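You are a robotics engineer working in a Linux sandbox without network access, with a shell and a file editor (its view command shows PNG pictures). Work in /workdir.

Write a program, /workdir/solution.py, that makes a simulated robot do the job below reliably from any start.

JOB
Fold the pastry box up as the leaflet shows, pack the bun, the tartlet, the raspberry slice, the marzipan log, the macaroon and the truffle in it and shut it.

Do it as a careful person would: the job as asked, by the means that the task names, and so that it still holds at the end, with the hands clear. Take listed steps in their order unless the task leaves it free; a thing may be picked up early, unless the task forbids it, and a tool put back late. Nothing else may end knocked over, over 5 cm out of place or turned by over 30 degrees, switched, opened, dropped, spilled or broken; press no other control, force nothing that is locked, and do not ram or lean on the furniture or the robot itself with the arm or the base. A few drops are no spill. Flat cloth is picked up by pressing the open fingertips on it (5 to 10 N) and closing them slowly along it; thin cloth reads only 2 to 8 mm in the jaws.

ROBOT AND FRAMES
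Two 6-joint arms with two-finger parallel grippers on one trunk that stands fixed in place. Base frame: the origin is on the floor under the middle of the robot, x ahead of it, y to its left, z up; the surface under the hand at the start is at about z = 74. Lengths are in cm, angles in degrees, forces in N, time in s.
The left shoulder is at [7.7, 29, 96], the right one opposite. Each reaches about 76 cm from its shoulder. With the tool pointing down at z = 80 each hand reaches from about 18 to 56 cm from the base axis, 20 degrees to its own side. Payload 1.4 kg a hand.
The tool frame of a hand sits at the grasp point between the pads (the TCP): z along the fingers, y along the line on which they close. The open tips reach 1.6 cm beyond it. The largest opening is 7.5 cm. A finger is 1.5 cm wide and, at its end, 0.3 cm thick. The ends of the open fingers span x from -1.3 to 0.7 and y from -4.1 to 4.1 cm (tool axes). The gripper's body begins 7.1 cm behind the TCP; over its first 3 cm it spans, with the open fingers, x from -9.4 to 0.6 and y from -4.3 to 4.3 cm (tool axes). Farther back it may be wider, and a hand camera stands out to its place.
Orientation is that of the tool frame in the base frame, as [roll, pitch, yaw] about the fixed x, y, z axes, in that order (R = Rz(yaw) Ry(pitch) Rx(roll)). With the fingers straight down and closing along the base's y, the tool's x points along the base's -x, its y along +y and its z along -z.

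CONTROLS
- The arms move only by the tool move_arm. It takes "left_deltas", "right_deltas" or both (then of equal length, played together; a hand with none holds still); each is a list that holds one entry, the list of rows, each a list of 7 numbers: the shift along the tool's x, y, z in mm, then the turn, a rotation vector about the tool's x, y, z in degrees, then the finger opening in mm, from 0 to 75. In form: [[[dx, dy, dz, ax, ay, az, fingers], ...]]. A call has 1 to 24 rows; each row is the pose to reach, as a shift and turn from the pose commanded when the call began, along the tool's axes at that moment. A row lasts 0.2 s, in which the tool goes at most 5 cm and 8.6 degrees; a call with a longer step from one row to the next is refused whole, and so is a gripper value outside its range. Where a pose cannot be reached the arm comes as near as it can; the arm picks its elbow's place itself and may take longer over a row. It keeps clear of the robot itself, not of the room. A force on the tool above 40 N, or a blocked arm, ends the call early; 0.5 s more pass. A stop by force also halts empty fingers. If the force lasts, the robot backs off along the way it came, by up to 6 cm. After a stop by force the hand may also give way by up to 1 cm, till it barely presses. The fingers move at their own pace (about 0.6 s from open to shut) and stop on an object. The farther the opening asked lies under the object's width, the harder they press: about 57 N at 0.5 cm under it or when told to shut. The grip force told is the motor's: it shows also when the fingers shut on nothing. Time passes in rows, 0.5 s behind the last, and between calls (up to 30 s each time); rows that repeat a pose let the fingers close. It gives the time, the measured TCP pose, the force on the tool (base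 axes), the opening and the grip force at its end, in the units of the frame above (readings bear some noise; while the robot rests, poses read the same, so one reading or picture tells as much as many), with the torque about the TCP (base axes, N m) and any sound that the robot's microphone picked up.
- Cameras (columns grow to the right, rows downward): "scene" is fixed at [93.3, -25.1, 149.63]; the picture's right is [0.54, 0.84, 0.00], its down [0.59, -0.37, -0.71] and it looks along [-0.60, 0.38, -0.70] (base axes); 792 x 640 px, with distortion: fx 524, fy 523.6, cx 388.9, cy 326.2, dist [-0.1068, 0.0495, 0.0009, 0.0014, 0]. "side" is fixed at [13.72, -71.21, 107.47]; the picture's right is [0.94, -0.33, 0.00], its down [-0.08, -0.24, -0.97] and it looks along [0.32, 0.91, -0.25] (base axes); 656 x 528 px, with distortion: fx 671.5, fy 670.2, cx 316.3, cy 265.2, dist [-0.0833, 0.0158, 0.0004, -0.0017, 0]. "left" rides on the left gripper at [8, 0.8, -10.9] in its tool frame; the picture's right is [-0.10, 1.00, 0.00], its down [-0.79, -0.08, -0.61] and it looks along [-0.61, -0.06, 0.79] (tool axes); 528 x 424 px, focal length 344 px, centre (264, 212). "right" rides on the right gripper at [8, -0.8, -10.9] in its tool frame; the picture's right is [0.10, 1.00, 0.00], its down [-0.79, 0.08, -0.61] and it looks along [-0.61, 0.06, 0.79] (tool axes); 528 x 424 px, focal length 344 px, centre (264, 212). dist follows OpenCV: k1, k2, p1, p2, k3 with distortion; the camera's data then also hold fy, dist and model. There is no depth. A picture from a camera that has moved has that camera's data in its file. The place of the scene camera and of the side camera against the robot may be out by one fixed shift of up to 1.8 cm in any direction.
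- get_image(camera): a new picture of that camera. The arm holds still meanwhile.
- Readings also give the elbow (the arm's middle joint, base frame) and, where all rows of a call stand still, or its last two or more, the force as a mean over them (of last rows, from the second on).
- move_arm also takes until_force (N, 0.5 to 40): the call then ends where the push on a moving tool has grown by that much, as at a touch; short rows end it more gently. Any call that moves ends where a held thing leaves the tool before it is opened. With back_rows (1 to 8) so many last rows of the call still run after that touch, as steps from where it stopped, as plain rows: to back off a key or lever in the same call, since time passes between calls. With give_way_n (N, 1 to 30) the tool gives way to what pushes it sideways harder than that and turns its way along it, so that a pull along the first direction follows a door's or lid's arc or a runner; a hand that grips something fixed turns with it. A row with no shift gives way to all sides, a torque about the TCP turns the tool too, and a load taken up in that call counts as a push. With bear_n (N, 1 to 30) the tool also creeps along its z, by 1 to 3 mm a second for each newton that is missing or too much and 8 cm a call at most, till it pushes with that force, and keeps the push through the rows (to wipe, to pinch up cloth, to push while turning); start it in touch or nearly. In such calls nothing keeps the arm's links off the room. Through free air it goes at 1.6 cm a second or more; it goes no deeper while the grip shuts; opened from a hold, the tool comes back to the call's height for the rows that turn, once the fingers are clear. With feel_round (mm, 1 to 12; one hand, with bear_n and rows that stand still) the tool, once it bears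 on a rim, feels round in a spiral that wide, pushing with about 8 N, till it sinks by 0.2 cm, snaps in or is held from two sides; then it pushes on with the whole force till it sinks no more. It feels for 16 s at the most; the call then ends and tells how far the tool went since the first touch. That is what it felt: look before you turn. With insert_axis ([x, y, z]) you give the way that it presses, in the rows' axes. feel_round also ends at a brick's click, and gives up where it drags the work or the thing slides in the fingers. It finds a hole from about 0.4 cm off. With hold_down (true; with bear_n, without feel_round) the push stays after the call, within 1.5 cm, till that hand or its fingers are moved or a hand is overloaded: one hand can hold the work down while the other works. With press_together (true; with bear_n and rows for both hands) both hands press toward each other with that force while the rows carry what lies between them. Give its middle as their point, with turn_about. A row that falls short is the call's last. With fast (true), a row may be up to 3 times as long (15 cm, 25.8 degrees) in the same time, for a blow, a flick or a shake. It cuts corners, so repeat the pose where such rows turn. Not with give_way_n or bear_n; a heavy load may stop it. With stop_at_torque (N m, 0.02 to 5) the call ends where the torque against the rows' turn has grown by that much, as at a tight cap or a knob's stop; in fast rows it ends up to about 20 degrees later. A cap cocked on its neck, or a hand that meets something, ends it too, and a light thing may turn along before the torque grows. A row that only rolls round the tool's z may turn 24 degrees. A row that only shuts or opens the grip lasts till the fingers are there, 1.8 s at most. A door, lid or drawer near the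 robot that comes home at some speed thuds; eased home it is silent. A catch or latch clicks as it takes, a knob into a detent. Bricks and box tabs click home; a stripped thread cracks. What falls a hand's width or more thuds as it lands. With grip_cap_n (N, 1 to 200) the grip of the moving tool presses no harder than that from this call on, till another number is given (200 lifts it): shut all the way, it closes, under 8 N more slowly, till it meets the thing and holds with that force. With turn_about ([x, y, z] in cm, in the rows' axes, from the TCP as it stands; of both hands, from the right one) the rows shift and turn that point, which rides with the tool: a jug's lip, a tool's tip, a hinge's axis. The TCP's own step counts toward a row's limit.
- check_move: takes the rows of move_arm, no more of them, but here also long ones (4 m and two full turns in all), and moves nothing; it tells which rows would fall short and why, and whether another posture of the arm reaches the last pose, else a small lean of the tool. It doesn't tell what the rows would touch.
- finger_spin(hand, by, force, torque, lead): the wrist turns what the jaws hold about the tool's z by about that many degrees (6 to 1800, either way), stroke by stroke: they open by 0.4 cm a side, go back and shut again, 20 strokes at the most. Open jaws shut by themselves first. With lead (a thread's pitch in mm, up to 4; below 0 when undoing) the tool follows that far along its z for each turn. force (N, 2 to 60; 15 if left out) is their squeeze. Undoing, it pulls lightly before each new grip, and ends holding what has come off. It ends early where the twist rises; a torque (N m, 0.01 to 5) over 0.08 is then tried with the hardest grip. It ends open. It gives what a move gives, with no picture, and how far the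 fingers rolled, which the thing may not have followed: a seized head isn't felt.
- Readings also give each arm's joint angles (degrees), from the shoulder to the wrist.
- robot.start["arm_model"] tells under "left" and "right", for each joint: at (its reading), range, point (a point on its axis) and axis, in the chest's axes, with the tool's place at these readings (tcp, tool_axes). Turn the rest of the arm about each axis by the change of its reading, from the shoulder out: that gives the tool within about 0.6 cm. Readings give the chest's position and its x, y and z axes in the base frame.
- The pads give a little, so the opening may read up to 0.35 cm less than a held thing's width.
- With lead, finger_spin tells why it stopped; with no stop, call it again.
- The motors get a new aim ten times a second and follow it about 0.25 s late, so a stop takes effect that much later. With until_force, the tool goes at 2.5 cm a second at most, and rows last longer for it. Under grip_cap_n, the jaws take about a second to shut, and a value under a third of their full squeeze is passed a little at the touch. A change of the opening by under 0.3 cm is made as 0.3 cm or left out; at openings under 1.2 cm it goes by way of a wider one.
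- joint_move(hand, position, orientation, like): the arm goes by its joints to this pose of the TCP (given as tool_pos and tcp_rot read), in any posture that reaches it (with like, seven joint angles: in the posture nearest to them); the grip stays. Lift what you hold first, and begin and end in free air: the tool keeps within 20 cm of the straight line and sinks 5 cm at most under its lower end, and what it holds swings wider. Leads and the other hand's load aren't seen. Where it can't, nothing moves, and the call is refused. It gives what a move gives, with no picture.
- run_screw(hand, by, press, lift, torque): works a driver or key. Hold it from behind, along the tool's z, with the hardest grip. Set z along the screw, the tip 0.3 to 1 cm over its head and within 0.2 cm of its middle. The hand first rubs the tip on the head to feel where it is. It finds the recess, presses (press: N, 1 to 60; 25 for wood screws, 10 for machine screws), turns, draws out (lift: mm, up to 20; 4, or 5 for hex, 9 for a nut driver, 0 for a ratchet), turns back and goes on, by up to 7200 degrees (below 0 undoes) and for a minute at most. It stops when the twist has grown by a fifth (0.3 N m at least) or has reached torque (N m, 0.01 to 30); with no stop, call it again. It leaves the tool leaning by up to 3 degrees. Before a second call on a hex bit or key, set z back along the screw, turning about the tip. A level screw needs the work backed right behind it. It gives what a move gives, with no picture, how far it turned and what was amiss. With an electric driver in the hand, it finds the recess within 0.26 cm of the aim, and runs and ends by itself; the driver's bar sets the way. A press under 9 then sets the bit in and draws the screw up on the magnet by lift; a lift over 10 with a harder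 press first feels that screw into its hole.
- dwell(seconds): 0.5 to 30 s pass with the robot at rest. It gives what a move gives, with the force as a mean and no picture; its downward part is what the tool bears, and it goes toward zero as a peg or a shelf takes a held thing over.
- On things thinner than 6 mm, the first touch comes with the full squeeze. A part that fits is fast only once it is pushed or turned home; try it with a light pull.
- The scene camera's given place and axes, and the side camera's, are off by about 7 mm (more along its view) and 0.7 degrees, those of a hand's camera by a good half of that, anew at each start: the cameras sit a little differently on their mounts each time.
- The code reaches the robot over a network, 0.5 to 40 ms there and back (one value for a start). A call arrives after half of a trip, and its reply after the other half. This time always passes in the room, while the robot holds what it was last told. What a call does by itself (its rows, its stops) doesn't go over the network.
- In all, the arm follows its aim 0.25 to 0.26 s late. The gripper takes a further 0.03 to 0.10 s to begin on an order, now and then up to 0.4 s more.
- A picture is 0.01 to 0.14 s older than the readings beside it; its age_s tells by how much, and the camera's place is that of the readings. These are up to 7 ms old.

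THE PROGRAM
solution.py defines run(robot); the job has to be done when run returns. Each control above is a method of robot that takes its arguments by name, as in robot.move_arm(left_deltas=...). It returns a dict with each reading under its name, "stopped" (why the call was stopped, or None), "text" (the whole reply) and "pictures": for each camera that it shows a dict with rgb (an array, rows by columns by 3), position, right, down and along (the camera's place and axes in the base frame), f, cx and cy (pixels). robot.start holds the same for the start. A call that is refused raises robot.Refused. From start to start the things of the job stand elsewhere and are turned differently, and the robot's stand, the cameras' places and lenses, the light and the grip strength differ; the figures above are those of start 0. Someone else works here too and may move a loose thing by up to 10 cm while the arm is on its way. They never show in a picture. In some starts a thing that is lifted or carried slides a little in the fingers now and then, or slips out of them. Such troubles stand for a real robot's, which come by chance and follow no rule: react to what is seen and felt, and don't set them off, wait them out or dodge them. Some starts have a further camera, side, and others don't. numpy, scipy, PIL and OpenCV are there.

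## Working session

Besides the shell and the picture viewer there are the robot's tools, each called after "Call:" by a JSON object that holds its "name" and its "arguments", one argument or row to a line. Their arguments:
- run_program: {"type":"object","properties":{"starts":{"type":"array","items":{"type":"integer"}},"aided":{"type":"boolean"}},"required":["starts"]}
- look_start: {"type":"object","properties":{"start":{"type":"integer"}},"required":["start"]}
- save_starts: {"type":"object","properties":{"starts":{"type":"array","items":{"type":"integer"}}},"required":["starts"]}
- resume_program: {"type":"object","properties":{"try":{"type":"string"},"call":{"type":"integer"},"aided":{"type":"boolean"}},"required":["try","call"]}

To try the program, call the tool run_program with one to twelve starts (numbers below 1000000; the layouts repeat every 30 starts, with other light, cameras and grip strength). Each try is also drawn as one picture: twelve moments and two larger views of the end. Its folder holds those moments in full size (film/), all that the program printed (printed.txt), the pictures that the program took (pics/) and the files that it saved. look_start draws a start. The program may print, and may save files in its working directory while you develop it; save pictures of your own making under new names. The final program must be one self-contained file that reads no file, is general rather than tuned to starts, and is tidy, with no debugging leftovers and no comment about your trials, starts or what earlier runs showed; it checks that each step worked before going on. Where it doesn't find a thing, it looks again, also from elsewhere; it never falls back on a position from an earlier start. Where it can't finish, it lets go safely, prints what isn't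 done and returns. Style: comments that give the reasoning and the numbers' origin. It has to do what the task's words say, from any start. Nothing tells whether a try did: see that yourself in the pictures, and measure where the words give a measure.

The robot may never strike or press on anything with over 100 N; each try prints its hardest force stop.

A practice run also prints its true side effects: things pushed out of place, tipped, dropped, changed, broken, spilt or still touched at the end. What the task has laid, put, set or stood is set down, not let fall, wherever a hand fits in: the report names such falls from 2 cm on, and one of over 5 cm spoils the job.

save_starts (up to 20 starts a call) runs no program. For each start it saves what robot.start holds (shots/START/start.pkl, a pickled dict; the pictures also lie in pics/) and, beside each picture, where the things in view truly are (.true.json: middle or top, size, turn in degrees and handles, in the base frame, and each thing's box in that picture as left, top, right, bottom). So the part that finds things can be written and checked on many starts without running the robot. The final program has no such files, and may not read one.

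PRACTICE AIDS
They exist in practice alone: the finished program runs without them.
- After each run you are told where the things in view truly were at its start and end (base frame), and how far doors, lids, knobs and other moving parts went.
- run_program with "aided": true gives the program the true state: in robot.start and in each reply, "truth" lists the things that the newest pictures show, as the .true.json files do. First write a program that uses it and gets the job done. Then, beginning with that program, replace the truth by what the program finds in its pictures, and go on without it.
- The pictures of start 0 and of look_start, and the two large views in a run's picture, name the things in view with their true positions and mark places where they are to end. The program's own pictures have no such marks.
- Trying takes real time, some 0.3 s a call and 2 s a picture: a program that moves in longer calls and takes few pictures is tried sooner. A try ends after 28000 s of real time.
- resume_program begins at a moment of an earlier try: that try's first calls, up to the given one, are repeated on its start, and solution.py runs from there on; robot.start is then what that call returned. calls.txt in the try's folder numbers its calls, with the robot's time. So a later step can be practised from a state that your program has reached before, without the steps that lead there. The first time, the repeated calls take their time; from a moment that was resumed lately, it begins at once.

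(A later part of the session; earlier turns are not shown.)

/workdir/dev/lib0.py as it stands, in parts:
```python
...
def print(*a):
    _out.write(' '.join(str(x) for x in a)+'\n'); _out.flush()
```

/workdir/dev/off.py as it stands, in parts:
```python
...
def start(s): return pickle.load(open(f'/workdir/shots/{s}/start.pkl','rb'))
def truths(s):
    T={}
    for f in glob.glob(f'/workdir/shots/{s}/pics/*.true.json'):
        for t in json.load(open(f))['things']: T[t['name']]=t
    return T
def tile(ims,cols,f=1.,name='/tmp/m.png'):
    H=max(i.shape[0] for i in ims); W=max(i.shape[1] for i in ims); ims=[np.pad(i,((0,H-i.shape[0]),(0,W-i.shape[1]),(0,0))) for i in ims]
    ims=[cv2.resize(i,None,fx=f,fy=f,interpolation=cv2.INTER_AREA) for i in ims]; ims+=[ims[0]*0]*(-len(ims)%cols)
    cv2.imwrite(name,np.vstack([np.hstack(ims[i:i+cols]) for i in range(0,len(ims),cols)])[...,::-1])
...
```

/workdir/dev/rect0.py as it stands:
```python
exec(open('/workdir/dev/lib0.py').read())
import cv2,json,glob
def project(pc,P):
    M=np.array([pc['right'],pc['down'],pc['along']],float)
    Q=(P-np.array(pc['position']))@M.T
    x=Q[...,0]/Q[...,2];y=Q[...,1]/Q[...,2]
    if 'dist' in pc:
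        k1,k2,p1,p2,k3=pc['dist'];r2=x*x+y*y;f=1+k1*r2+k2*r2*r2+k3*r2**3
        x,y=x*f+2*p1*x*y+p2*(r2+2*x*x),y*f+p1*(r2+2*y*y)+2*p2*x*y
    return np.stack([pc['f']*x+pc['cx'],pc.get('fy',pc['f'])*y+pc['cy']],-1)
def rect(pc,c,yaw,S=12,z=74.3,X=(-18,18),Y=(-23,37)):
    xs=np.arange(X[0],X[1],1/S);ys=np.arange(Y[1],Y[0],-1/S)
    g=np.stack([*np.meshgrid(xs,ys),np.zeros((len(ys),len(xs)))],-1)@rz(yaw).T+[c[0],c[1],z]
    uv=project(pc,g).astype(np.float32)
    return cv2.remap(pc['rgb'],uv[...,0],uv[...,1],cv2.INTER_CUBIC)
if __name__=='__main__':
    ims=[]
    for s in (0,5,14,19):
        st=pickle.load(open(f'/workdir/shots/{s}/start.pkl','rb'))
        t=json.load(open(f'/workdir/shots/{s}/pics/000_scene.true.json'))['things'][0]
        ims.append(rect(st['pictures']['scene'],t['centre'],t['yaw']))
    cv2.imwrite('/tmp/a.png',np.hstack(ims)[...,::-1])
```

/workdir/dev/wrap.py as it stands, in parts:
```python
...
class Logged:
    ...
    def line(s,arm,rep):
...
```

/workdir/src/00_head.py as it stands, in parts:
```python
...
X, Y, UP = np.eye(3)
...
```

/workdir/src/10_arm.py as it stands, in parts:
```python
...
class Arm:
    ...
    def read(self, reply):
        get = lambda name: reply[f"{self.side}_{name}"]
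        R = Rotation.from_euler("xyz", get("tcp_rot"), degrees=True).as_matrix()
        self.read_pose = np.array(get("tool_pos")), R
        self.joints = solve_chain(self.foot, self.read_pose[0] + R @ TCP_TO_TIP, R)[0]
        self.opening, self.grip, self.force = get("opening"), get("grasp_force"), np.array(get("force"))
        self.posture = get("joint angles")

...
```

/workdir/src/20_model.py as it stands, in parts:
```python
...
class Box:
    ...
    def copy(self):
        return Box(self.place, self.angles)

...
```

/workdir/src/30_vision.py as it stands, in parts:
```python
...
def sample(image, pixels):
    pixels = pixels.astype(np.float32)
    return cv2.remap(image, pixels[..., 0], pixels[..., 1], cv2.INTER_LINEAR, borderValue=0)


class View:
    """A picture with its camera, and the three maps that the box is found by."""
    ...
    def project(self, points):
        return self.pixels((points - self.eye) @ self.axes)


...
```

```bash
cd /workdir; cat src/50_fold.py
```

```text
# ----------------------------------------------------------------------------------------- folding

FREE_GRIP = 200                  # the cap that lifts the cap


def sink(press):
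    """How far below the surface the tips read under a press: the pads and the links give."""
    return 0.2 + 0.022 * press


class Hinge:
    """Poses about a crease, in the box's frame.  The flat flap lies along `out` from `point`; the
    hand closes across the crease, with its outer finger on the flap's side."""

    def __init__(self, point, out, flip, knuckle=0.0):
        self.point, self.out, self.flip = np.array(point, float), np.array(out, float), flip
        self.knuckle = knuckle                            # the strip between two creases that fold as one
        self.axis = np.cross(self.out, UP)

    def step(self, u, z, roll, opening, anchor=0.0, press=0.0, share=None):
        """The hand rolled so that its outer finger rises.  The point that lies u outward of the crease
        and z above it is the inner tip (anchor -1), the outer one (1) or between; `share` says the same
        of where the hand presses down."""
        R = turn(self.axis, roll) @ pointing_down(self.flip * self.out)
        half = self.flip * R[:, 1] * opening / 2
        tip = self.point + u * self.out + z * UP - anchor * half
        return Step(tip, R, opening, -press * UP, tip + (anchor if share is None else share) * half * (1 + 0.4 / max(opening, 2)))

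    def gripping(self, angle, opening, depth=1.3, press=0.0):
        """The hand lined up with the flap at this angle, its tips `depth` from the crease."""
        return self.step(*self.reach(angle, depth), angle - 90, opening, press=press)._replace(at=self.point)

    def reach(self, angle, depth):
        """How far outward and up the flap is, `depth` along it."""
        rest = depth - self.knuckle
        return rest * cos(angle) + self.knuckle * cos(angle / 2), rest * sin(angle) + self.knuckle * sin(angle / 2)


def act(job, arm, steps, pace=0.7, **options):
    job.move(arm, [job.box.step(step) for step in steps], pace, **options)


def approach(job, arm, step, **options):
    job.travel(arm, job.box.step(step), **options)
    job.settle(arm, job.box.step(step))


def pinch_step(hinge, angle, inside, roll, opening, share=-1.0, inward=6):
    """The inner tip presses on the base.  Its friction and the arm's inward push bear the squeeze, until
    the flap is steep enough (35 degrees) to stop that tip in the corner."""
    flat = np.clip((35 - angle - 1.3 * roll) / 10, 0, 1)
    press = 17 + 5 * flat
    step = hinge.step(-inside, HALF_CARD - sink(press) + 0.3 * sin(max(roll, 0)), roll, opening, -1, press, share)
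    return step._replace(force=step.force - inward * flat * hinge.out)


def pinch_up(job, arm, hinge, length, angle, top=32, inside=0.7, slack=0.8, squeeze=12):
    """Lifts a flap that lies on the table.  The inner tip holds the blank down just inside the crease,
    the outer one squeezes on the flap's edge, and the hand rolls about the inner one.  Tells the last
    roll at which the flap was held."""
    def feasible(roll):
        step = job.box.step(pinch_step(hinge, angle, inside, roll, length + inside))
        return arm.strain(step) < 0.9 and arm.margin(step.tip, step.R) > 3

    top = next((roll - 2 for roll in range(12, top + 1, 2) if not feasible(roll)), top)
    level = -2.3                                          # the inner tip stands on card, the outer on the table
    landing, snug, shut = max(7.5 - length * cos(angle) - 0.7, inside), min(length + inside, 7.5), length - slack
    approach(job, arm, hinge.step(-landing, 1.2, level, 7.5, -1), grip_cap_n=FREE_GRIP)
    act(job, arm, [hinge.step(-landing, 0, level, 7.5, -1), pinch_step(hinge, 0, landing, level, 7.5, -0.65, 0)], 0.2)
    act(job, arm, [pinch_step(hinge, 0, inside, -3, snug, -0.65, 0)] * 3)
    act(job, arm, [pinch_step(hinge, 0, inside, -3, snug, -0.65)._replace(opening=shut)] * 4, 0.3, grip_cap_n=12)
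    held = 0
    for roll in np.linspace(0, top, int(top / 12) + 2)[1:]:
        inside = max(arm.opening - length, 0)
        act(job, arm, [pinch_step(hinge, angle, inside, roll, arm.opening)._replace(opening=shut)], 0.15, grip_cap_n=squeeze)
        if arm.grip < 2 and angle < 20:
            break
        job.wait(5 if roll == top else 1.5)               # the crease takes a set in about 2 s
        held = roll
    # The press goes first: opening under it would wedge the inner tip into the table.
    act(job, arm, [hinge.step(-inside, 0.1, roll, arm.opening, -1)._replace(opening=shut)], 0.4)
    act(job, arm, [hinge.step(-inside - 0.3, 0.8, roll, 6.5, -1), hinge.step(-2, 2, 0, 7.5, -1)], grip_cap_n=FREE_GRIP)
    return held


def overfold(job, arm, hinge, length, angle, top, hold=8, least=1.2):
    """Takes a raised flap by its faces and folds it far past its aim, since it springs back by 40 %.
    Pressing down at the crease keeps the rest of the box from tipping up."""
    within = lambda step: arm.margin(*job.box.step(step)[:2]) > 3
    lean = next((a for a in np.arange(np.clip(70 - angle, 0, 25), 0, -2) if within(hinge.step(length, 3, -a, 5, 1))), 0)
    # The outer tip goes as far under the flap as the table lets it.
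    u, z = hinge.reach(angle, length)
    overlap = min(z / cos(lean) - 0.1, length - least)
    u, z = u - overlap * sin(lean), z - overlap * cos(lean) - 0.2
    opening = min(overlap * np.tan(np.radians(abs(90 - lean - angle))) + 2.6, 7)
    outside = lambda gap, back: hinge.step(u + gap + back * sin(lean), z + back * cos(lean), -lean, opening, 1)
    approach(job, arm, outside(0.9, overlap + 1))
    act(job, arm, [outside(0.9, 0), outside(0, 0)], 0.3)
    # The shutting fingers draw the flap into line with them, and the blank slides to suit.
    shift = u - z * np.tan(np.radians(lean)) - opening / 2 / cos(lean)
    job.box.place[:2] += (job.box.R @ hinge.out)[:2] * shift
    depth = length - overlap
    start = (z + opening / 2 * sin(lean)) / cos(lean)
    act(job, arm, [hinge.gripping(90 - lean, 0, start)] * 2 + [hinge.gripping(90 - lean, 0, depth)] * 3)
    if overlap < 2:
        top, hold = min(top, 105), 3                      # too little in hand for the full fold
    top = next(a for a in range(top, 60, -1) if within(hinge.gripping(a, 0, depth)))
    act(job, arm, [hinge.gripping(a, 0, depth, press=6) for a in np.linspace(90 - lean, top, 6)], 0.5)
    job.wait(hold)
    rest = 0.62 * (top - 6)
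    act(job, arm, [hinge.gripping(a, 0, depth, press=3) for a in np.linspace(top, rest + 10, 4)]
        + [hinge.gripping(rest + 10, 4, depth)] * 2 + [hinge.gripping(rest + 10, 4, length + 1.5), hinge.gripping(90, 4, 8)])


def ear_step(sx, sy, flip, angle, z, opening, loaded=False):
    corner, along = np.array([9.15 * sx, 7.82 * sy, 0]), turn(UP, angle * sx * sy) @ (sy * Y)
    R = pointing_down(flip * np.cross(UP, along))
    tip = corner + along * (2.2 if flip > 0 else 4.6) + z * UP
    return Step(tip, R, opening, -3 * UP, corner, 0.6 * sy * X) if loaded else Step(tip, R, opening)


def fold_ear(job, arm, sx, sy, flip, top=142, hold=8):
    pose = lambda *a: ear_step(sx, sy, flip, *a)
    approach(job, arm, pose(0, 7, 3))
    act(job, arm, [pose(0, 1.1, 3)] + [pose(0, 1.1, 0)] * 3)
    act(job, arm, [pose(a, 1.1, 0, True) for a in np.linspace(0, top, 22)])
    job.wait(hold)
    rest = 0.62 * (top - 6)
    act(job, arm, [pose(a, 1.1, 0, True) for a in np.linspace(top, rest, 8)] + [pose(rest, 1.1, 2)] * 3 + [pose(rest, 9, 2)])


def slide(job, arm, hinge, places):
    """Takes the box by a standing side wall and slides it through the places."""
    approach(job, arm, hinge.gripping(90, 4, 8))
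    act(job, arm, [hinge.gripping(90, 4, 1.6)] + [hinge.gripping(90, 0, 1.6)] * 3)
    steps, last = [], job.box.place
    for place in places:
        count = int(max(np.linalg.norm((place - last)[:2]) / 1.5, abs(place[2] - last[2]) / 4)) + 1
        steps += [Box(last + (place - last) * k / count).step(hinge.gripping(90, 0, 1.6)) for k in range(1, count + 1)]
        last = place
    job.move(arm, steps)
    job.box.place = last
    act(job, arm, [hinge.gripping(90, 3, 1.6)] * 2 + [hinge.gripping(90, 3, 9)])


def way(angle):
    """The direction of a front panel that is folded this far from flat."""
    return np.array([0, -cos(angle), sin(angle)])


def scoop_step(flip, y, z, lean, opening, inward=0.0, down=0.0):
    step = Hinge((0, 0, 0), -Y, flip).step(-y, z, -lean, opening, 1, 0, 0)
    return step._replace(force=inward * Y - down * UP)


def tuck(top, inner, z, inward, down):
    """The outer tip at height z on the upright front wall, the inner one 2.9 cm along the inner wall."""
    _, y, height = 0.68 * way(90 + top) + 2.9 * way(90 + top + inner) + HALF_CARD * way(top + inner) + [0, 0.15, 4.81 - z]
    return -8.3, z, np.degrees(np.arctan2(height, y)), np.hypot(height, y), inward, down


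def hold_step(z, press=0.0):
    return Hinge((-2, 0, 0), -Y, -1).step(-2.5, z, 28, 0, 0, press)


def hold_base(job):
    approach(job, job.left, hold_step(2))
    act(job, job.left, [hold_step(0.2), hold_step(HALF_CARD - sink(12), 12)], 0.3)


def raise_front(job, flip, top=58):
    right, hook = job.right, job.box.angles["wall top"] + job.box.angles["inner wall"]

    def pose(front, angle, opening, depth=2.6, force=0.0):
        step = Hinge(-8.15 * Y + 4.81 * way(front), -Y, flip).gripping(angle, opening, depth)
        return step._replace(force=force * way(front + 90), at=step.tip)

    front = job.box.angles["front wall"]
    approach(job, right, pose(front, front + hook, 4, 7))
    act(job, right, [pose(front, front + hook, 4)] + [pose(front, front + hook, 0)] * 4)
    for a in np.linspace(front, top, 6):
        act(job, right, [pose(a, min(a + hook, 90), 0, force=4)], 0.4)
    job.wait(5)
    rest = 0.62 * (top - 6)
    act(job, right, [pose(rest, 90, 0)] + [pose(rest, 90, 4)] * 2 + [pose(rest, 85, 4, 7)])


def scoop(job, flip):
    left, right = job.left, job.right
    pose = lambda *a: scoop_step(flip, *a)
    between = lambda a, b: [pose(*p) for p in np.linspace(a, b, 6)[1:]]
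    top = job.box.angles["wall top"]
    landing = tuck(top - 12, 0, 3.4, 6, 0)

    def under(front, push):
        """The outer tip 1.3 cm below the wall's top edge, whichever of the two touches first."""
        _, y, z = -8.15 * Y + 4.81 * way(front) + HALF_CARD * way(front - 90) - 1.3 * way(max(front, 50))
        return y, z, np.interp(front, (50, 90), (40, landing[2])), 7.5, push * sin(front), -push * cos(front)

    front = job.box.angles["front wall"]
    y, z = under(front, 0)[:2]
    act(job, right, [pose(-17, 9, 20, 7.5), pose(y - 4, z + 2, 40, 7.5), pose(y - 2, z - 0.3, 40, 7.5)])
    act(job, right, [pose(y, z - 0.2, 40, 7.5)], 0.2)
    for a in np.linspace(front, 90, 5)[1:]:
        act(job, right, [pose(*under(a, 5))], 0.15)
    path = [under(90, 5), landing, tuck(90, 0, 3.0, 4, 4), tuck(90, 30, 2.5, 2, 9), tuck(90, 60, 2.1, 0, 9), tuck(90, 80, 1.9, 0, 7)]
    for a, b in zip(path, path[1:]):
        act(job, right, between(a, b), 0.3)
        job.robot.get_image(camera="right")
    squeeze = lambda z, down: pose(-8.3, z, 0, 1.0, 0, down)._replace(opening=0)
    act(job, right, [squeeze(1.9, 7)] * 6)
    act(job, right, [squeeze(1.9, 15)] * 4, 0.2)
    act(job, right, [pose(-9, 1.9, 0, 2.4)] * 3)
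    act(job, right, [pose(-9.5, 1.9, 0, 6)] * 3 + [pose(-9.5, 8, 0, 6)], 0.4)
    act(job, left, [hold_step(2), hold_step(10)._replace(tip=np.array([-2, 10, 12]))])
```

```bash
cd /workdir; for f in dev/build.py dev/wrap.py dev/xlib.py dev/off.py dev/x3.py dev/x4.py dev/x_tuck046.py dev/x_shut057.py dev/mont.py; do echo "#### $f"; cat $f; done
```

```text
#### dev/build.py
import sys,glob,pickle,base64
src=''.join(open(f).read() for f in sorted(glob.glob('/workdir/src/*.py')))
res=None
if len(sys.argv)>2:
    d=glob.glob(f'/workdir/runs/{sys.argv[2]}*')[0]; n,b=pickle.load(open(d+'/marks.pkl','rb'))[sys.argv[3]]; res=(n,base64.b64encode(b).decode()); print('resume',d.split('/')[-1],n)
code=src+open('/workdir/dev/wrap.py').read()+open('/workdir/dev/xlib.py').read()+f'\nRESUME={res!r}\n'+open(f'/workdir/dev/{sys.argv[1]}.py').read()
compile(code,'s','exec'); open('/workdir/solution.py','w').write(code)
#### dev/wrap.py

# ================= dev only =================
import pickle, base64, time, traceback
np.set_printoptions(precision=2, suppress=True, linewidth=200)
_out=open('out.txt','w')
def say(*a):
    _out.write(' '.join(str(x) for x in a)+'\n'); _out.flush()
SHORT={'front wall':'F','wall top':'T','inner wall':'I','back wall':'B','lid':'L','lid flap':'LF','right side':'rS','left side':'lS','right front ear':'rFE','left front ear':'lFE','right back ear':'rBE','left back ear':'lBE','right lid wing':'rW','left lid wing':'lW'}
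class Logged:
    def __init__(s,robot,n0=0):
        s.r=robot; s.start=robot.start; s.Refused=robot.Refused; s.n=n0; s.log=[]; s.T={}; s.shown={}; s.job=None; s.marks={}; s.verbose=True; s.sides=['left']; s.see(robot.start)
    def see(s,rep):
        t=rep.get('truth') or []
        for x in (t if isinstance(t,list) else t['things']): s.T[x['name']]=x
    def __getattr__(s,name):
        def call(**k):
            rep=getattr(s.r,name)(**k); s.n+=1; s.see(rep); j=s.job
            st=None if j is None or getattr(j,'box',None) is None else dict(place=j.box.place.copy(),angles=dict(j.box.angles),cal=[j.left.calibration.copy(),j.right.calibration.copy()])
            s.log.append((s.n,name,k,dict(rep),st,dict(s.T)))
            if name=='move_arm': s.sides=[h for h in('left','right') if h+'_deltas' in k]
            if name!='get_image':
                odd=[l for l in rep['text'].split('\n') if l and not l.startswith(('t:','left_','right_','chest','left joints allow','right joints allow','stops so far'))]
                if odd: say('   NOTE',s.n,odd)
                if s.verbose and j is not None and getattr(j,'box',None) is not None:
                    pass
                    for h in getattr(s,'sides',['left']):
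                        arm=getattr(j,h); arm.read(rep); s.line(arm,rep)
            return rep
        return call
    def box(s):
        t=s.T['pastry box']; b=Box((*t['centre'][:2],t['yaw']))
        for n in NAMES[1:]: b.angles[n]=s.T.get('pastry box '+n,{}).get('now',0.)
        return b
    def line(s,arm,rep):
        b=s.box() if 'pastry box' in s.T else s.job.box; tip,R=arm.pose(); p=(tip-b.origin)@b.R; ch=[]
        if 'pastry box' in s.T:
            for n in NAMES[1:]:
                if abs(b.angles[n]-s.shown.get(n,0))>.7: ch.append(f'{SHORT[n]}={b.angles[n]:.0f}'); s.shown[n]=b.angles[n]
            t=s.T['pastry box']; pl=np.r_[b.place,t['tilt']]
            if np.abs(pl-s.shown.get('pl',0)).max()>.25: ch.append('@%.1f,%.1f,%.1f t%.0f'%tuple(pl)); s.shown['pl']=pl
        z=b.R.T@R[:,2]; f=b.R.T@np.array(rep.get(arm.side+'_mean force',arm.force))
        say(f"{s.n} {arm.side[0]} {p[0]:.1f},{p[1]:.1f},{p[2]:.2f} z{np.degrees(np.arcsin(z[0])):.0f},{np.degrees(np.arcsin(z[1])):.0f} o{arm.opening:.2f} g{arm.grip:.0f} f{f[0]:.0f},{f[1]:.0f},{f[2]:.0f}",*ch)
    def mark(s,name):
        j=s.job; say('== MARK',name,s.n)
        s.marks[name]=(s.n,pickle.dumps(dict(T=s.T,arms=[{k:getattr(a,k) for k in('calibration','aim','aim_opening','sure')} for a in(j.left,j.right)],box=(j.box.place,j.box.angles),extra={k:v for k,v in j.__dict__.items() if k in getattr(j,'KEEP',())})))
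def true_look(job,*a,pic=True):
    if pic: job.robot.get_image(camera='left')
    job.box=job.robot.box()
def true_calibrate(job,arm):
    job.robot.verbose=False; box=job.robot.box(); sights=[]; over=np.array([np.clip(box.place[0],31,45),box.place[1] if arm.side=='left' else min(box.place[1],12),TABLE])
    for step in calibration_steps(arm,over):
        job.travel(arm,step); v=View(job.robot.get_image(camera=arm.side)['pictures'][arm.side],arm); fit=sight_of_blank(v,box,len(sights)>2)
        if fit.support>.7:
            sights.append((v,fit)); arm.calibration,_,m=solve_calibration(arm,sights,box.place,[.01]*3)
    say('cal',arm.side,arm.calibration,m); job.robot.verbose=True
def run(robot):
    r=Logged(robot,RESUME[0] if RESUME else 0); job=(Job if 'Job' in globals() else Body)(r); r.job=job
    if RESUME:
        d=pickle.loads(base64.b64decode(RESUME[1])); r.T={**d['T'],**r.T}
        for a,x in zip((job.left,job.right),d['arms']): a.__dict__.update(x)
        job.box=Box(*d['box']); job.__dict__.update(d['extra'])
    try: main(job)
    except Exception: say(traceback.format_exc()[-900:])
    finally: pickle.dump(r.log,open('log.pkl','wb')); pickle.dump(r.marks,open('marks.pkl','wb'))
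#### dev/xlib.py
def worst(job,arm,steps): return min(arm.margin(*job.box.step(s)[:2]) for s in steps)
def best_hinge(job,arm,p,u):
    hs=[Hinge(p,u,f) for f in(1,-1)]; sc=[worst(job,arm,[h.step(2,0,0,7.5),h.step(0,0,48,4.5,-1),h.gripping(75,0),h.gripping(141,0)]) for h in hs]
    say('flip',np.round(sc)); return hs[int(np.argmax(sc))]
def rise(job,arm):
    p,R=arm.pose(); job.move(arm,[Step(p+UP,R,arm.aim_opening),Step(p+3*UP,R,7.5)],grip_cap_n=200)
def flap(job,n,p,u,Ln,goal=72,top=141):
    L=job.left; r=job.robot
    say('==',n); h=best_hinge(job,L,p,u)
    for k in range(4):
        if job.box.angles[n]>17: break
        try: pinch_up(job,L,h,Ln,job.box.angles[n])
        except Trouble: rise(job,L)
        true_look(job,pic=False)
    for k in range(3):
        if job.box.angles[n]>goal: break
        overfold(job,L,h,Ln,job.box.angles[n],top); true_look(job)
    r.mark(n); return h
def side(job,n,sx,**k): return flap(job,n,(9.15*sx,0,0),(sx,0,0),4.8,**k)
def to(job,*place,sx=-1):
    v=job.robot.verbose; job.robot.verbose=False
    slide(job,job.left,Hinge((9.15*sx,0,0),(sx,0,0),-sx),[np.array(place,float)]); true_look(job); job.robot.verbose=v; say('slid',job.box.place)
def ears(job):
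    L=job.left; r=job.robot
    for sx,sy in((1,1),(-1,1),(-1,-1),(1,-1)):
        sc=[worst(job,L,[ear_step(sx,sy,f,a,1,0) for a in np.linspace(0,142,12)]) for f in(1,-1)]; say('== ear',sx,sy,np.round(sc))
        fold_ear(job,L,sx,sy,(1,-1)[int(np.argmax(sc))]); true_look(job)
    r.mark('ears')
def begin(job):
    job.box=job.robot.box(); job.travel(job.right,Step(np.array([25,-35,98.]),DOWN,7.5))
    true_calibrate(job,job.left); job.robot.mark('cal')
#### dev/off.py
# offline: real modules + helpers
import sys,glob,json,pickle,time,os
exec(''.join(open(f).read() for f in sorted(glob.glob('/workdir/src/*.py'))))
np.set_printoptions(precision=2, suppress=True, linewidth=170)
if os.path.exists('/tmp/m.png'): os.remove('/tmp/m.png')
def start(s): return pickle.load(open(f'/workdir/shots/{s}/start.pkl','rb'))
def truths(s):
    T={}
    for f in glob.glob(f'/workdir/shots/{s}/pics/*.true.json'):
        for t in json.load(open(f))['things']: T[t['name']]=t
    return T
def tile(ims,cols,f=1.,name='/tmp/m.png'):
    H=max(i.shape[0] for i in ims); W=max(i.shape[1] for i in ims); ims=[np.pad(i,((0,H-i.shape[0]),(0,W-i.shape[1]),(0,0))) for i in ims]
    ims=[cv2.resize(i,None,fx=f,fy=f,interpolation=cv2.INTER_AREA) for i in ims]; ims+=[ims[0]*0]*(-len(ims)%cols)
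    cv2.imwrite(name,np.vstack([np.hstack(ims[i:i+cols]) for i in range(0,len(ims),cols)])[...,::-1])
exec(open('/workdir/dev/draw.py').read())
def load(run): return pickle.load(open(glob.glob(f'/workdir/runs/{run}*')[0]+'/log.pkl','rb'))
def tbox(T):
    t=T['pastry box']; b=Box((*t['centre'][:2],t['yaw']))
    for n in NAMES[1:]: b.angles[n]=T.get('pastry box '+n,{}).get('now',0.)
    return b
def views(run,cal=None):
    "yield n,camera,view,true box,arm"
    log=load(run); s=int(glob.glob(f'/workdir/runs/{run}*')[0].split('start')[-1])%30; st=start(s); A={h:Arm(h,st) for h in('left','right')}
    for n,name,k,rep,state,T in log:
        if name=='get_image':
            c=k['camera']; arm=A.get(c)
            if arm: arm.calibration=(state['cal'] if cal is None else log[cal][4]['cal'])[c=='right']
            yield n,c,View(rep['pictures'][c],arm),(tbox(T) if 'pastry box' in T else None),arm
        elif 'left_tool_pos' in rep:
            for a in A.values(): a.read(rep)
#### dev/x3.py
def back(a): return np.array([0,cos(a),sin(a)])
def hand(d,hint):
    z=unit(d); x=unit(hint-z*(z@hint)); return np.column_stack([x,np.cross(z,x),z])
hold=lambda z,press=0: Hinge((0,0,0),-Y,-1).step(2.5,z,-22,0,0,press)
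def push(a,s,e,skew=.4,gap=0,x=0,share=.82):
    b=min(share*a,90)
    off=HALF_CARD+.3+gap+(15.35-s)*np.tan(np.radians(max(e+20-a,0)))
    p=x*X+8.15*Y+4.8*back(b)+s*back(a)+off*back(a-90)
    return Step(p,hand(-back(e)+skew*X,-X),0)
def flatten(job,arm,hinge,length,angle,top,most=28,hold=8):
    a=length+.1; press=16
    roll=lambda w: np.clip(w-80,3,most)
    gap=lambda w: (.15+a*sin(w)+.15*cos(w))/sin(w-roll(w)) if w>90+roll(w) else a*cos(roll(w))+length*cos(w-roll(w))+.15
    at=lambda z,w,p=0,more=0: hinge.step(-a-.035*p*roll(w)/30,z,roll(w),gap(w)+more,-1,p)
    low=HALF_CARD-sink(press)+.1
    approach(job,arm,at(6,angle,0,1.2)); act(job,arm,[at(1,angle,0,1.2),at(.2,angle,0,1.2),at(low,angle,press,1.2),at(low,angle,press,.6)],.3)
    for part in np.array_split(np.linspace(angle,top,12),4): act(job,arm,[at(low,w,press) for w in part for _ in (0,1)],.3)
    job.wait(hold)
    act(job,arm,[at(.2,top)]*2+[at(.5,w) for w in np.linspace(top,90,5)]+[at(1,90,0,1),at(6,90,0,1)],.5)
def main(job):
    L=job.left; R=job.right; r=job.robot; true_look(job)
    h=best_hinge(job,L,(9.15,0,0),(1,0,0))
    flatten(job,L,h,4.8,job.box.angles['right side'],160); true_look(job); job.wait(1)
    to(job,39,27,0,sx=1)
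    h=best_hinge(job,L,(-9.15,0,0),(-1,0,0))
    flatten(job,L,h,4.8,job.box.angles['left side'],167); true_look(job); job.wait(1)
    r.mark('sides')
#### dev/x4.py
def back(a): return np.array([0,cos(a),sin(a)])
def hand(d,hint):
    z=unit(d); x=unit(hint-z*(z@hint)); return np.column_stack([x,np.cross(z,x),z])
hold=lambda z,press=0: Hinge((0,0,0),-Y,-1).step(2.5,z,-22,0,0,press)
def push(a,s,e,skew=.4,gap=0,x=0,share=.82):
    b=min(share*a,90)
    off=HALF_CARD+.3+gap+(15.35-s)*np.tan(np.radians(max(e+20-a,0)))
    p=x*X+8.15*Y+4.8*back(b)+s*back(a)+off*back(a-90)
    return Step(p,hand(-back(e)+skew*X,-X),0)
def flatten(job,arm,hinge,length,angle,top,most=28,hold=8):
    a=length+.1; press=16
    roll=lambda w: np.clip(w-80,3,most)
    gap=lambda w: (.15+a*sin(w)+.15*cos(w))/sin(w-roll(w)) if w>90+roll(w) else a*cos(roll(w))+length*cos(w-roll(w))+.15
    at=lambda z,w,p=0,more=0: hinge.step(-a-.035*p*roll(w)/30,z,roll(w),gap(w)+more,-1,p)
    low=HALF_CARD-sink(press)+.1
    approach(job,arm,at(6,angle,0,1.2)); act(job,arm,[at(1,angle,0,1.2),at(.2,angle,0,1.2),at(low,angle,press,1.2),at(low,angle,press,.6)],.3)
    for part in np.array_split(np.linspace(angle,top,12),4): act(job,arm,[at(low,w,press) for w in part for _ in (0,1)],.3)
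    job.wait(hold)
    act(job,arm,[at(.2,top)]*2+[at(.5,w) for w in np.linspace(top,90,5)]+[at(1,90,0,1),at(6,90,0,1)],.5)
#### dev/x_tuck046.py
def tuck2(top, inner, rho, inward, down, za=2.2):
    _, y, zb = 0.68 * way(90 + top) + rho * way(90 + top + inner) + HALF_CARD * way(top + inner) + [0, 0.15, 4.81]
    z=min(za,zb)
    return -8.3, z, np.degrees(np.arctan2(zb-z, y)), np.hypot(zb-z, y), inward, down
def main(job):
    L=job.left; R=job.right; r=job.robot
    pose=lambda *a: scoop_step(-1,*a)
    def on(front,push,rad=2.2):
        _,y,z=-8.15*Y+rad*way(front)+HALF_CARD*way(front-90)
        return y,z,np.interp(front,(50,90),(46,58)),7.5,push*sin(front),-push*cos(front)*0.5
    act(job,R,[pose(*on(a,8)) for a in (52,70,90)],0.2)
    P=3.9
    path=[on(90,8),tuck2(50,0,P,8,0),tuck2(90,0,P,8,5),tuck2(90,15,P,8,9),tuck2(75,0,P,8,4),tuck2(90,0,P,8,5),tuck2(90,20,P,8,9),tuck2(90,40,P,6,11),tuck2(90,55,P,4,11),tuck2(90,67,P,3,11)]
    for a,b in zip(path,path[1:]):
        act(job,R,[pose(*p) for p in np.linspace(a,b,6)[1:]],0.3)
    r.mark('low')
    squeeze = lambda z, down: pose(-8.3, z, 0, 1.0, 0, down)._replace(opening=0)
    act(job, R, [squeeze(1.0, 3)] * 6); r.get_image(camera='right')
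    act(job, R, [pose(-9, 1.9, 0, 2.4)] * 3)
    act(job, R, [pose(-9.5, 1.9, 0, 6)] * 3 + [pose(-9.5, 8, 0, 6)], 0.4); r.get_image(camera='right'); r.mark('scooped')
#### dev/x_shut057.py
def back(a): return np.array([0,cos(a),sin(a)])
def hand(d,hint):
    z=unit(d); x=unit(hint-z*(z@hint)); return np.column_stack([x,np.cross(z,x),z])
hold=lambda z,press=0: Hinge((0,0,0),-Y,-1).step(2.5,z,-22,0,0,press)
def push(a,s,e,skew=.4,gap=0,x=0,share=.82):
    b=min(share*a,90)
    off=HALF_CARD+.3+gap+(15.35-s)*np.tan(np.radians(max(e+20-a,0)))
    p=x*X+8.15*Y+4.8*back(b)+s*back(a)+off*back(a-90)
    return Step(p,hand(-back(e)+skew*X,-X),0)
def flatten(job,arm,hinge,length,angle,top,most=28,hold=8):
    a=length+.1; press=16
    roll=lambda w: np.clip(w-80,3,most)
    gap=lambda w: (.15+a*sin(w)+.15*cos(w))/sin(w-roll(w)) if w>90+roll(w) else a*cos(roll(w))+length*cos(w-roll(w))+.15
    at=lambda z,w,p=0,more=0: hinge.step(-a-.035*p*roll(w)/30,z,roll(w),gap(w)+more,-1,p)
    low=HALF_CARD-sink(press)+.1
    approach(job,arm,at(6,angle,0,1.2)); act(job,arm,[at(1,angle,0,1.2),at(.2,angle,0,1.2),at(low,angle,press,1.2),at(low,angle,press,.6)],.3)
    for part in np.array_split(np.linspace(angle,top,12),4): act(job,arm,[at(low,w,press) for w in part for _ in (0,1)],.3)
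    job.wait(hold)
    act(job,arm,[at(.2,top)]*2+[at(.5,w) for w in np.linspace(top,90,5)]+[at(1,90,0,1),at(6,90,0,1)],.5)
def main(job):
    L=job.left; R=job.right; r=job.robot
    P=lambda a,s,e,**k: push(a,s,e,.5,**k)
    stop=lambda y,z: Hinge((0,0,0),-Y,-1).step(-y,z,-45,0,0,0)
    act(job,L,[P(168,9,60)],.15)
    act(job,R,[stop(-10,4.5),stop(-9.5,6.9)],.3); act(job,R,[stop(-6.4,6.9)],.15); r.get_image(camera='right')
    act(job,L,[P(174,9,60)],.15); act(job,R,[stop(-6.5,5.7)],.15); act(job,L,[P(179,9,60)],.15); r.get_image(camera='right')
    act(job,R,[stop(-9.5,6.5)],.15)
    for a in (185,192): act(job,L,[P(a,9,60)],.15)
    r.get_image(camera='right'); job.wait(8); r.mark('shut')
    act(job,L,[P(185,9,60),P(178,9,60)],.15); act(job,L,[P(178,9,60,gap=5)],.15)
    for k in range(3): job.wait(8)
    r.get_image(camera='right')
#### dev/mont.py
import sys
from PIL import Image, ImageDraw
def mont(files,out,cols=3,scale=1.0):
    ims=[Image.open(f).convert('RGB') for f in files]
    w=int(max(i.width for i in ims)*scale); h=int(max(i.height for i in ims)*scale)
    W=Image.new('RGB',(w*min(cols,len(ims)),h*((len(ims)+cols-1)//cols)))
    for k,(i,f) in enumerate(zip(ims,files)):
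        s=min(w/i.width,h/i.height); i=i.resize((int(i.width*s),int(i.height*s)),Image.LANCZOS)
        d=ImageDraw.Draw(i); d.rectangle((0,0,110,12),fill=(0,0,0)); d.text((2,0),f.split('/')[-1][:-4],fill=(255,255,0))
        W.paste(i,((k%cols)*w,(k//cols)*h))
    W.save(out)
if __name__=='__main__':
    mont(sys.argv[3:],'/tmp/m.png',int(sys.argv[1]),float(sys.argv[2]))
```

```bash
cd /workdir; ls runs | tail -30; ls runs/058_start13 runs/058_start13/pics | head -60; ls shots/13 shots/13/pics; cat shots/13/pics/*scene.true.json | head -80; du -sh runs
```

```text
030_start13
031_start13
032_start13
033_start13
034_start13
035_start13
036_start13
037_start13
038_start13
039_start13
040_start13
041_start13
042_start13
043_start13
044_start13
045_start13
046_start13
047_start13
048_start13
049_start13
050_start13
051_start13
052_start13
053_start13
054_start13
055_start13
056_start13
057_start13
058_start13
059_start13
runs/058_start13:
calls.txt
checks.pkl
film
film.png
log.pkl
marks.pkl
out.txt
pics
printed.txt
solution.py

runs/058_start13/pics:
569_scene.json
569_scene.png
572_right.json
572_right.png
576_right.json
576_right.png
579_right.json
579_right.png
583_right.json
583_right.png
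586_right.json
586_right.png
590_right.json
590_right.png
593_right.json
593_right.png
597_right.json
597_right.png
601_right.json
601_right.png
605_right.json
605_right.png
609_right.json
609_right.png
613_right.json
613_right.png
616_right.json
616_right.png
620_right.json
620_right.png
623_right.json
623_right.png
627_right.json
627_right.png
630_right.json
630_right.png
634_right.json
634_right.png
637_right.json
637_right.png
641_right.json
641_right.png
644_right.json
644_right.png
648_right.json
648_right.png
652_right.json
shots/13:
pics
start.pkl

shots/13/pics:
000_left.json
000_left.png
000_left.true.json
000_right.json
000_right.png
000_right.true.json
000_scene.json
000_scene.png
000_scene.true.json
000_side.json
000_side.png
000_side.true.json
{"time_s": 0.0, "things": [{"name": "pastry box", "centre": [45.7, 24.9, 74.1], "size": [18.3, 16.3, 0.3], "yaw": -1.0, "tilt": 0, "foot_top_z": [74.0, 74.3], "box": [303, 243, 398, 306]}, {"name": "bun", "centre": [53.2, -25.6, 75.8], "size": [5.0, 5.0, 2.0], "yaw": 120.0, "tilt": 0, "foot_top_z": [74.8, 76.8], "box": [483, 394, 506, 417]}, {"name": "pastry box inside", "top": [45.7, 25.0, 74.3], "size": [15.6, 12.6], "yaw": -1.0}, {"name": "tartlet", "centre": [48.4, -17.3, 75.6], "size": [5.0, 5.0, 1.6], "yaw": 120.0, "tilt": 0, "foot_top_z": [74.8, 76.4], "box": [443, 375, 466, 396]}, {"name": "raspberry slice", "centre": [60.6, -21.3, 75.7], "size": [5.4, 3.2, 1.8], "yaw": 120.0, "tilt": 0, "foot_top_z": [74.8, 76.6], "box": [495, 362, 524, 387]}, {"name": "marzipan log", "centre": [55.7, -13.0, 75.9], "size": [5.4, 2.6, 2.2], "yaw": 120.0, "tilt": 0, "foot_top_z": [74.8, 77.0], "box": [457, 347, 484, 368]}, {"name": "macaroon", "centre": [67.9, -17.0, 75.9], "size": [3.8, 3.8, 2.2], "yaw": 120.0, "tilt": 0, "foot_top_z":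 [74.8, 77.0], "box": [516, 339, 533, 355]}, {"name": "truffle", "centre": [63.1, -8.7, 75.9], "size": [3.3, 3.3, 2.2], "yaw": 120.0, "tilt": 0, "foot_top_z": [74.8, 77.0], "box": [479, 323, 493, 337]}, {"name": "pastry box left front ear", "centre": [33.9, 14.4, 74.1], "handles": [[34.8, 12.1, 74.1]], "moves": "turns", "axis": [-1.0, 0.03, 0.0], "pivot": [33.9, 17.3, 74.1], "now": -0.0, "shut_open": [90.0, 0.0], "box": [314, 305, 341, 330]}, {"name": "pastry box inner wall", "centre": [45.3, 8.9, 74.1], "handles": [[45.2, 7.3, 74.1]], "moves": "turns", "axis": [-1.0, 0.03, 0.0], "pivot": [45.3, 11.2, 74.1], "now": -0.0, "shut_open": [90.0, 0.0], "box": [343, 292, 417, 335]}, {"name": "pastry box wall top", "centre": [45.3, 11.5, 74.1], "moves": "turns", "axis": [-1.0, 0.03, 0.0], "pivot": [45.4, 11.9, 74.1], "now": -0.0, "shut_open": [90.0, 0.0], "box": [342, 290, 408, 321]}, {"name": "pastry box front wall", "centre": [45.4, 14.3, 74.1], "moves": "turns", "axis": [-1.0, 0.03, 0.0], "pivot": [45.5, 16.7, 74.1], "now": -0.0, "shut_open": [90.0, 0.0], "box": [332, 277, 408, 321]}, {"name": "pastry box left side", "centre": [34.1, 25.2, 74.1], "moves": "turns", "axis": [0.03, 1.0, 0.0], "pivot": [36.5, 25.1, 74.1], "now": 0.0, "shut_open": [90.0, 0.0], "box": [286, 261, 331, 313]}, {"name": "pastry box right front ear", "centre": [57.0, 13.8, 74.1], "handles": [[56.5, 11.6, 74.1]], "moves": "turns", "axis": [-1.0, 0.03, 0.0], "pivot": [57.1, 16.8, 74.1], "now": -0.0, "shut_open": [90.0, 0.0], "box": [398, 268, 422, 292]}, {"name": "pastry box left back ear", "centre": [34.4, 35.7, 74.1], "handles": [[35.4, 37.7, 74.1]], "moves": "turns", "axis": [1.0, -0.03, 0.0], "pivot": [34.3, 33.0, 74.1], "now": 0.0, "shut_open": [90.0, 0.0], "box": [281, 248, 302, 269]}, {"name": "pastry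 box right side", "centre": [57.2, 24.6, 74.1], "moves": "turns", "axis": [-0.03, -1.0, 0.0], "pivot": [54.8, 24.6, 74.1], "now": 0.0, "shut_open": [90.0, 0.0], "box": [370, 230, 414, 276]}]}733M	runs
```

View /workdir/start0/pics/000_scene.png

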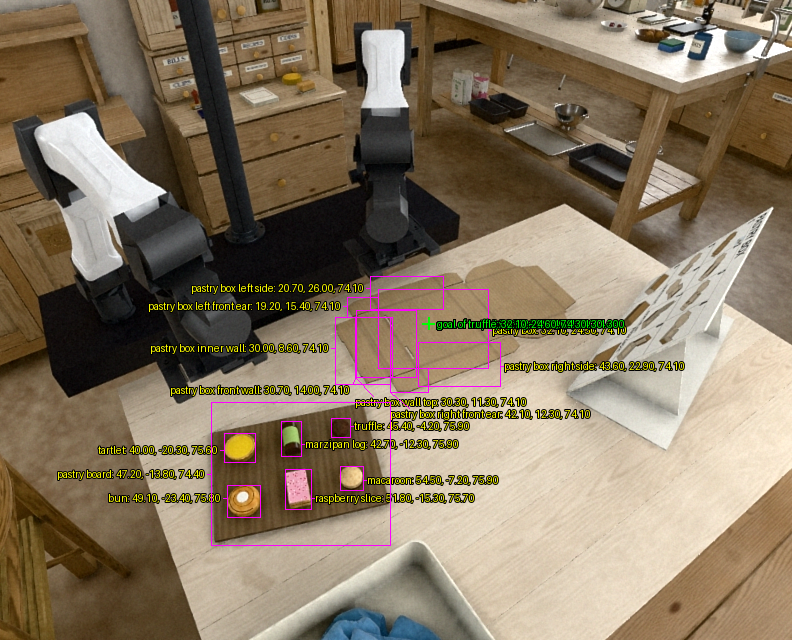

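```bash
cd /workdir; ls pics | head; cat dev/top.py; cat dev/draw.py; python - <<'E'
exec(open('/workdir/dev/off.py').read())
for s in range(30):
    T=truths(s); st=start(s)
    b=T.get('pastry box'); bd=T.get('pastry board')
    print(s, b and (b['centre'][:2],b['yaw']), bd and (bd['centre'][:2],bd['yaw']), [k for k in T if not k.startswith('pastry b') and k not in('bun','tartlet','raspberry slice','marzipan log','macaroon','truffle')], 'side' in st['pictures'])
E
```

```text
import sys
exec(open('/workdir/dev/rect0.py').read().split("if __name__")[0].replace("_out=open('out.txt','w')","_out=sys.stdout"))
ims=[]
for s in map(int,sys.argv[1:]):
    st=pickle.load(open(f'/workdir/shots/{s}/start.pkl','rb'))
    S=3.2
    im=rect(st['pictures']['scene'],(0,0),-90,S=S,z=74,X=(-75,45),Y=(0,100)).copy()
    f=lambda x,y:(int((75-y)*S),int((100-x)*S))
    for yy in(30,-30):
        cv2.circle(im,f(6,yy),int(53*S),(0,0,255),1); cv2.circle(im,f(6,yy),int(68*S),(0,200,255),1)
    cv2.putText(im,str(s),(3,18),0,.7,(255,0,0),2); ims.append(im)
cv2.imwrite('/tmp/m.png',np.vstack([np.hstack(ims[i:i+5]) for i in range(0,len(ims),5)])[...,::-1])
def draw(view,fit,text=''):
    im=view.rgb.copy(); im[(cv2.morphologyEx(view.free,cv2.MORPH_GRADIENT,np.ones((2,2)))>0)]=(255,255,0)
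    m=visible_marks(view,fit.box,fit.eye,fit.axes)
    if len(m.points):
        uv=view.pixels((fit.box.point(fit.box.marks(m.points,m.panels))-fit.eye)@fit.axes); w=nearest_line(line_evidence(view,uv,m,5),1.5)[1]
        for (u,v),k,t in zip(uv,m.looks,w): cv2.circle(im,(int(u*8+4),int(v*8+4)),9,[(0,200,0),(0,120,255),(0,255,255)][k] if t>.4 else (255,0,0),-1,8,3)
    for c,t in(((0,0,0),3),((255,255,255),1)): cv2.putText(im,f'{text} {fit.support:.2f} {fit.count}',(4,im.shape[0]-8),0,.5,c,t)
    return im
0 ([32.1, 24.5], -8.0) ([47.2, -13.8], 162.0) [] True
1 ([43.3, 36.1], -12.0) None [] True
2 ([42.6, 13.8], -84.0) ([41.4, -19.4], -117.0) [] True
3 ([37.6, 29.9], -104.0) None [] True
4 ([43.9, 24.2], -102.0) ([47.8, -4.1], -86.0) [] True
5 ([49.2, 13.3], 2.0) ([44.6, -20.6], -64.0) [] True
6 ([38.5, 13.4], -102.0) None [] True
7 ([34.0, 19.3], 24.0) None [] True
8 ([34.6, 22.0], -97.0) ([42.4, -8.7], -111.0) [] True
9 ([33.6, 20.1], -109.0) ([33.7, -25.4], -20.0) [] True
10 ([41.6, 25.3], -88.0) None [] True
11 ([29.8, 14.9], -24.0) ([33.6, -28.4], 140.0) [] True
12 ([40.7, 25.4], -108.0) None [] True
13 ([45.7, 24.9], -1.0) None [] True
14 ([41.2, 24.9], -86.0) ([33.3, -6.6], 9.0) [] True
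15 ([45.1, 24.0], -93.0) None [] True
16 ([35.6, 22.9], 8.0) None [] True
17 ([40.8, 26.6], -99.0) ([39.2, -11.3], 162.0) [] True
18 ([37.1, 5.6], -80.0) ([31.0, -26.6], 103.0) [] True
19 ([44.1, 20.4], 36.0) ([44.9, -13.0], 94.0) [] True
20 ([42.0, 15.9], -92.0) ([46.0, -19.4], -35.0) [] True
21 ([30.0, 27.5], -27.0) None [] True
22 ([40.8, 15.5], -17.0) ([45.3, -20.9], -70.0) [] True
23 ([40.3, 18.9], -96.0) ([33.4, -9.0], -78.0) [] True
24 ([41.5, 37.7], 38.0) None [] True
25 ([47.8, 22.2], 19.0) ([47.2, -21.0], -159.0) [] True
26 ([46.3, 25.8], 11.0) ([44.7, -7.3], 61.0) [] True
27 ([44.3, 17.4], -90.0) None [] True
28 ([44.1, 26.8], 16.0) None [] True
29 ([41.9, 23.5], -96.0) ([31.3, -11.3], -7.0) [] True
```

```bash
cd /workdir; cat > dev/top2.py <<'E'
exec(open('/workdir/dev/off.py').read())
def rectify(view,S=3.2,X=(0,90),Y=(-45,70),z=74.):
    xs=np.arange(X[1],X[0],-1/S); ys=np.arange(Y[1],Y[0],-1/S)
    P=np.stack([*np.meshgrid(xs,ys,indexing='ij'),np.full((len(xs),len(ys)),z)],-1)
    return sample(view.rgb,view.project(P))
if __name__=='__main__':
    ims=[]
    for s in map(int,sys.argv[1:]):
        st=start(s); S=3.3; im=rectify(View(st['pictures']['scene']),S).copy()
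        f=lambda x,y:(int((70-y)*S),int((90-x)*S))
        for x in range(10,90,10): cv2.line(im,f(x,70),f(x,-45),(0,0,255) if x==30 else (120,120,255),1)
        for y in range(-40,70,20): cv2.line(im,f(0,y),f(90,y),(0,0,255) if y==0 else (120,120,255),1)
        cv2.putText(im,str(s),(3,18),0,.7,(255,0,0),2); ims.append(im)
    tile(ims,5)
E
python dev/top2.py $(seq 0 14); cp /tmp/m.png /tmp/a.png; python dev/top2.py $(seq 15 29)
```

```text
(no output)
```

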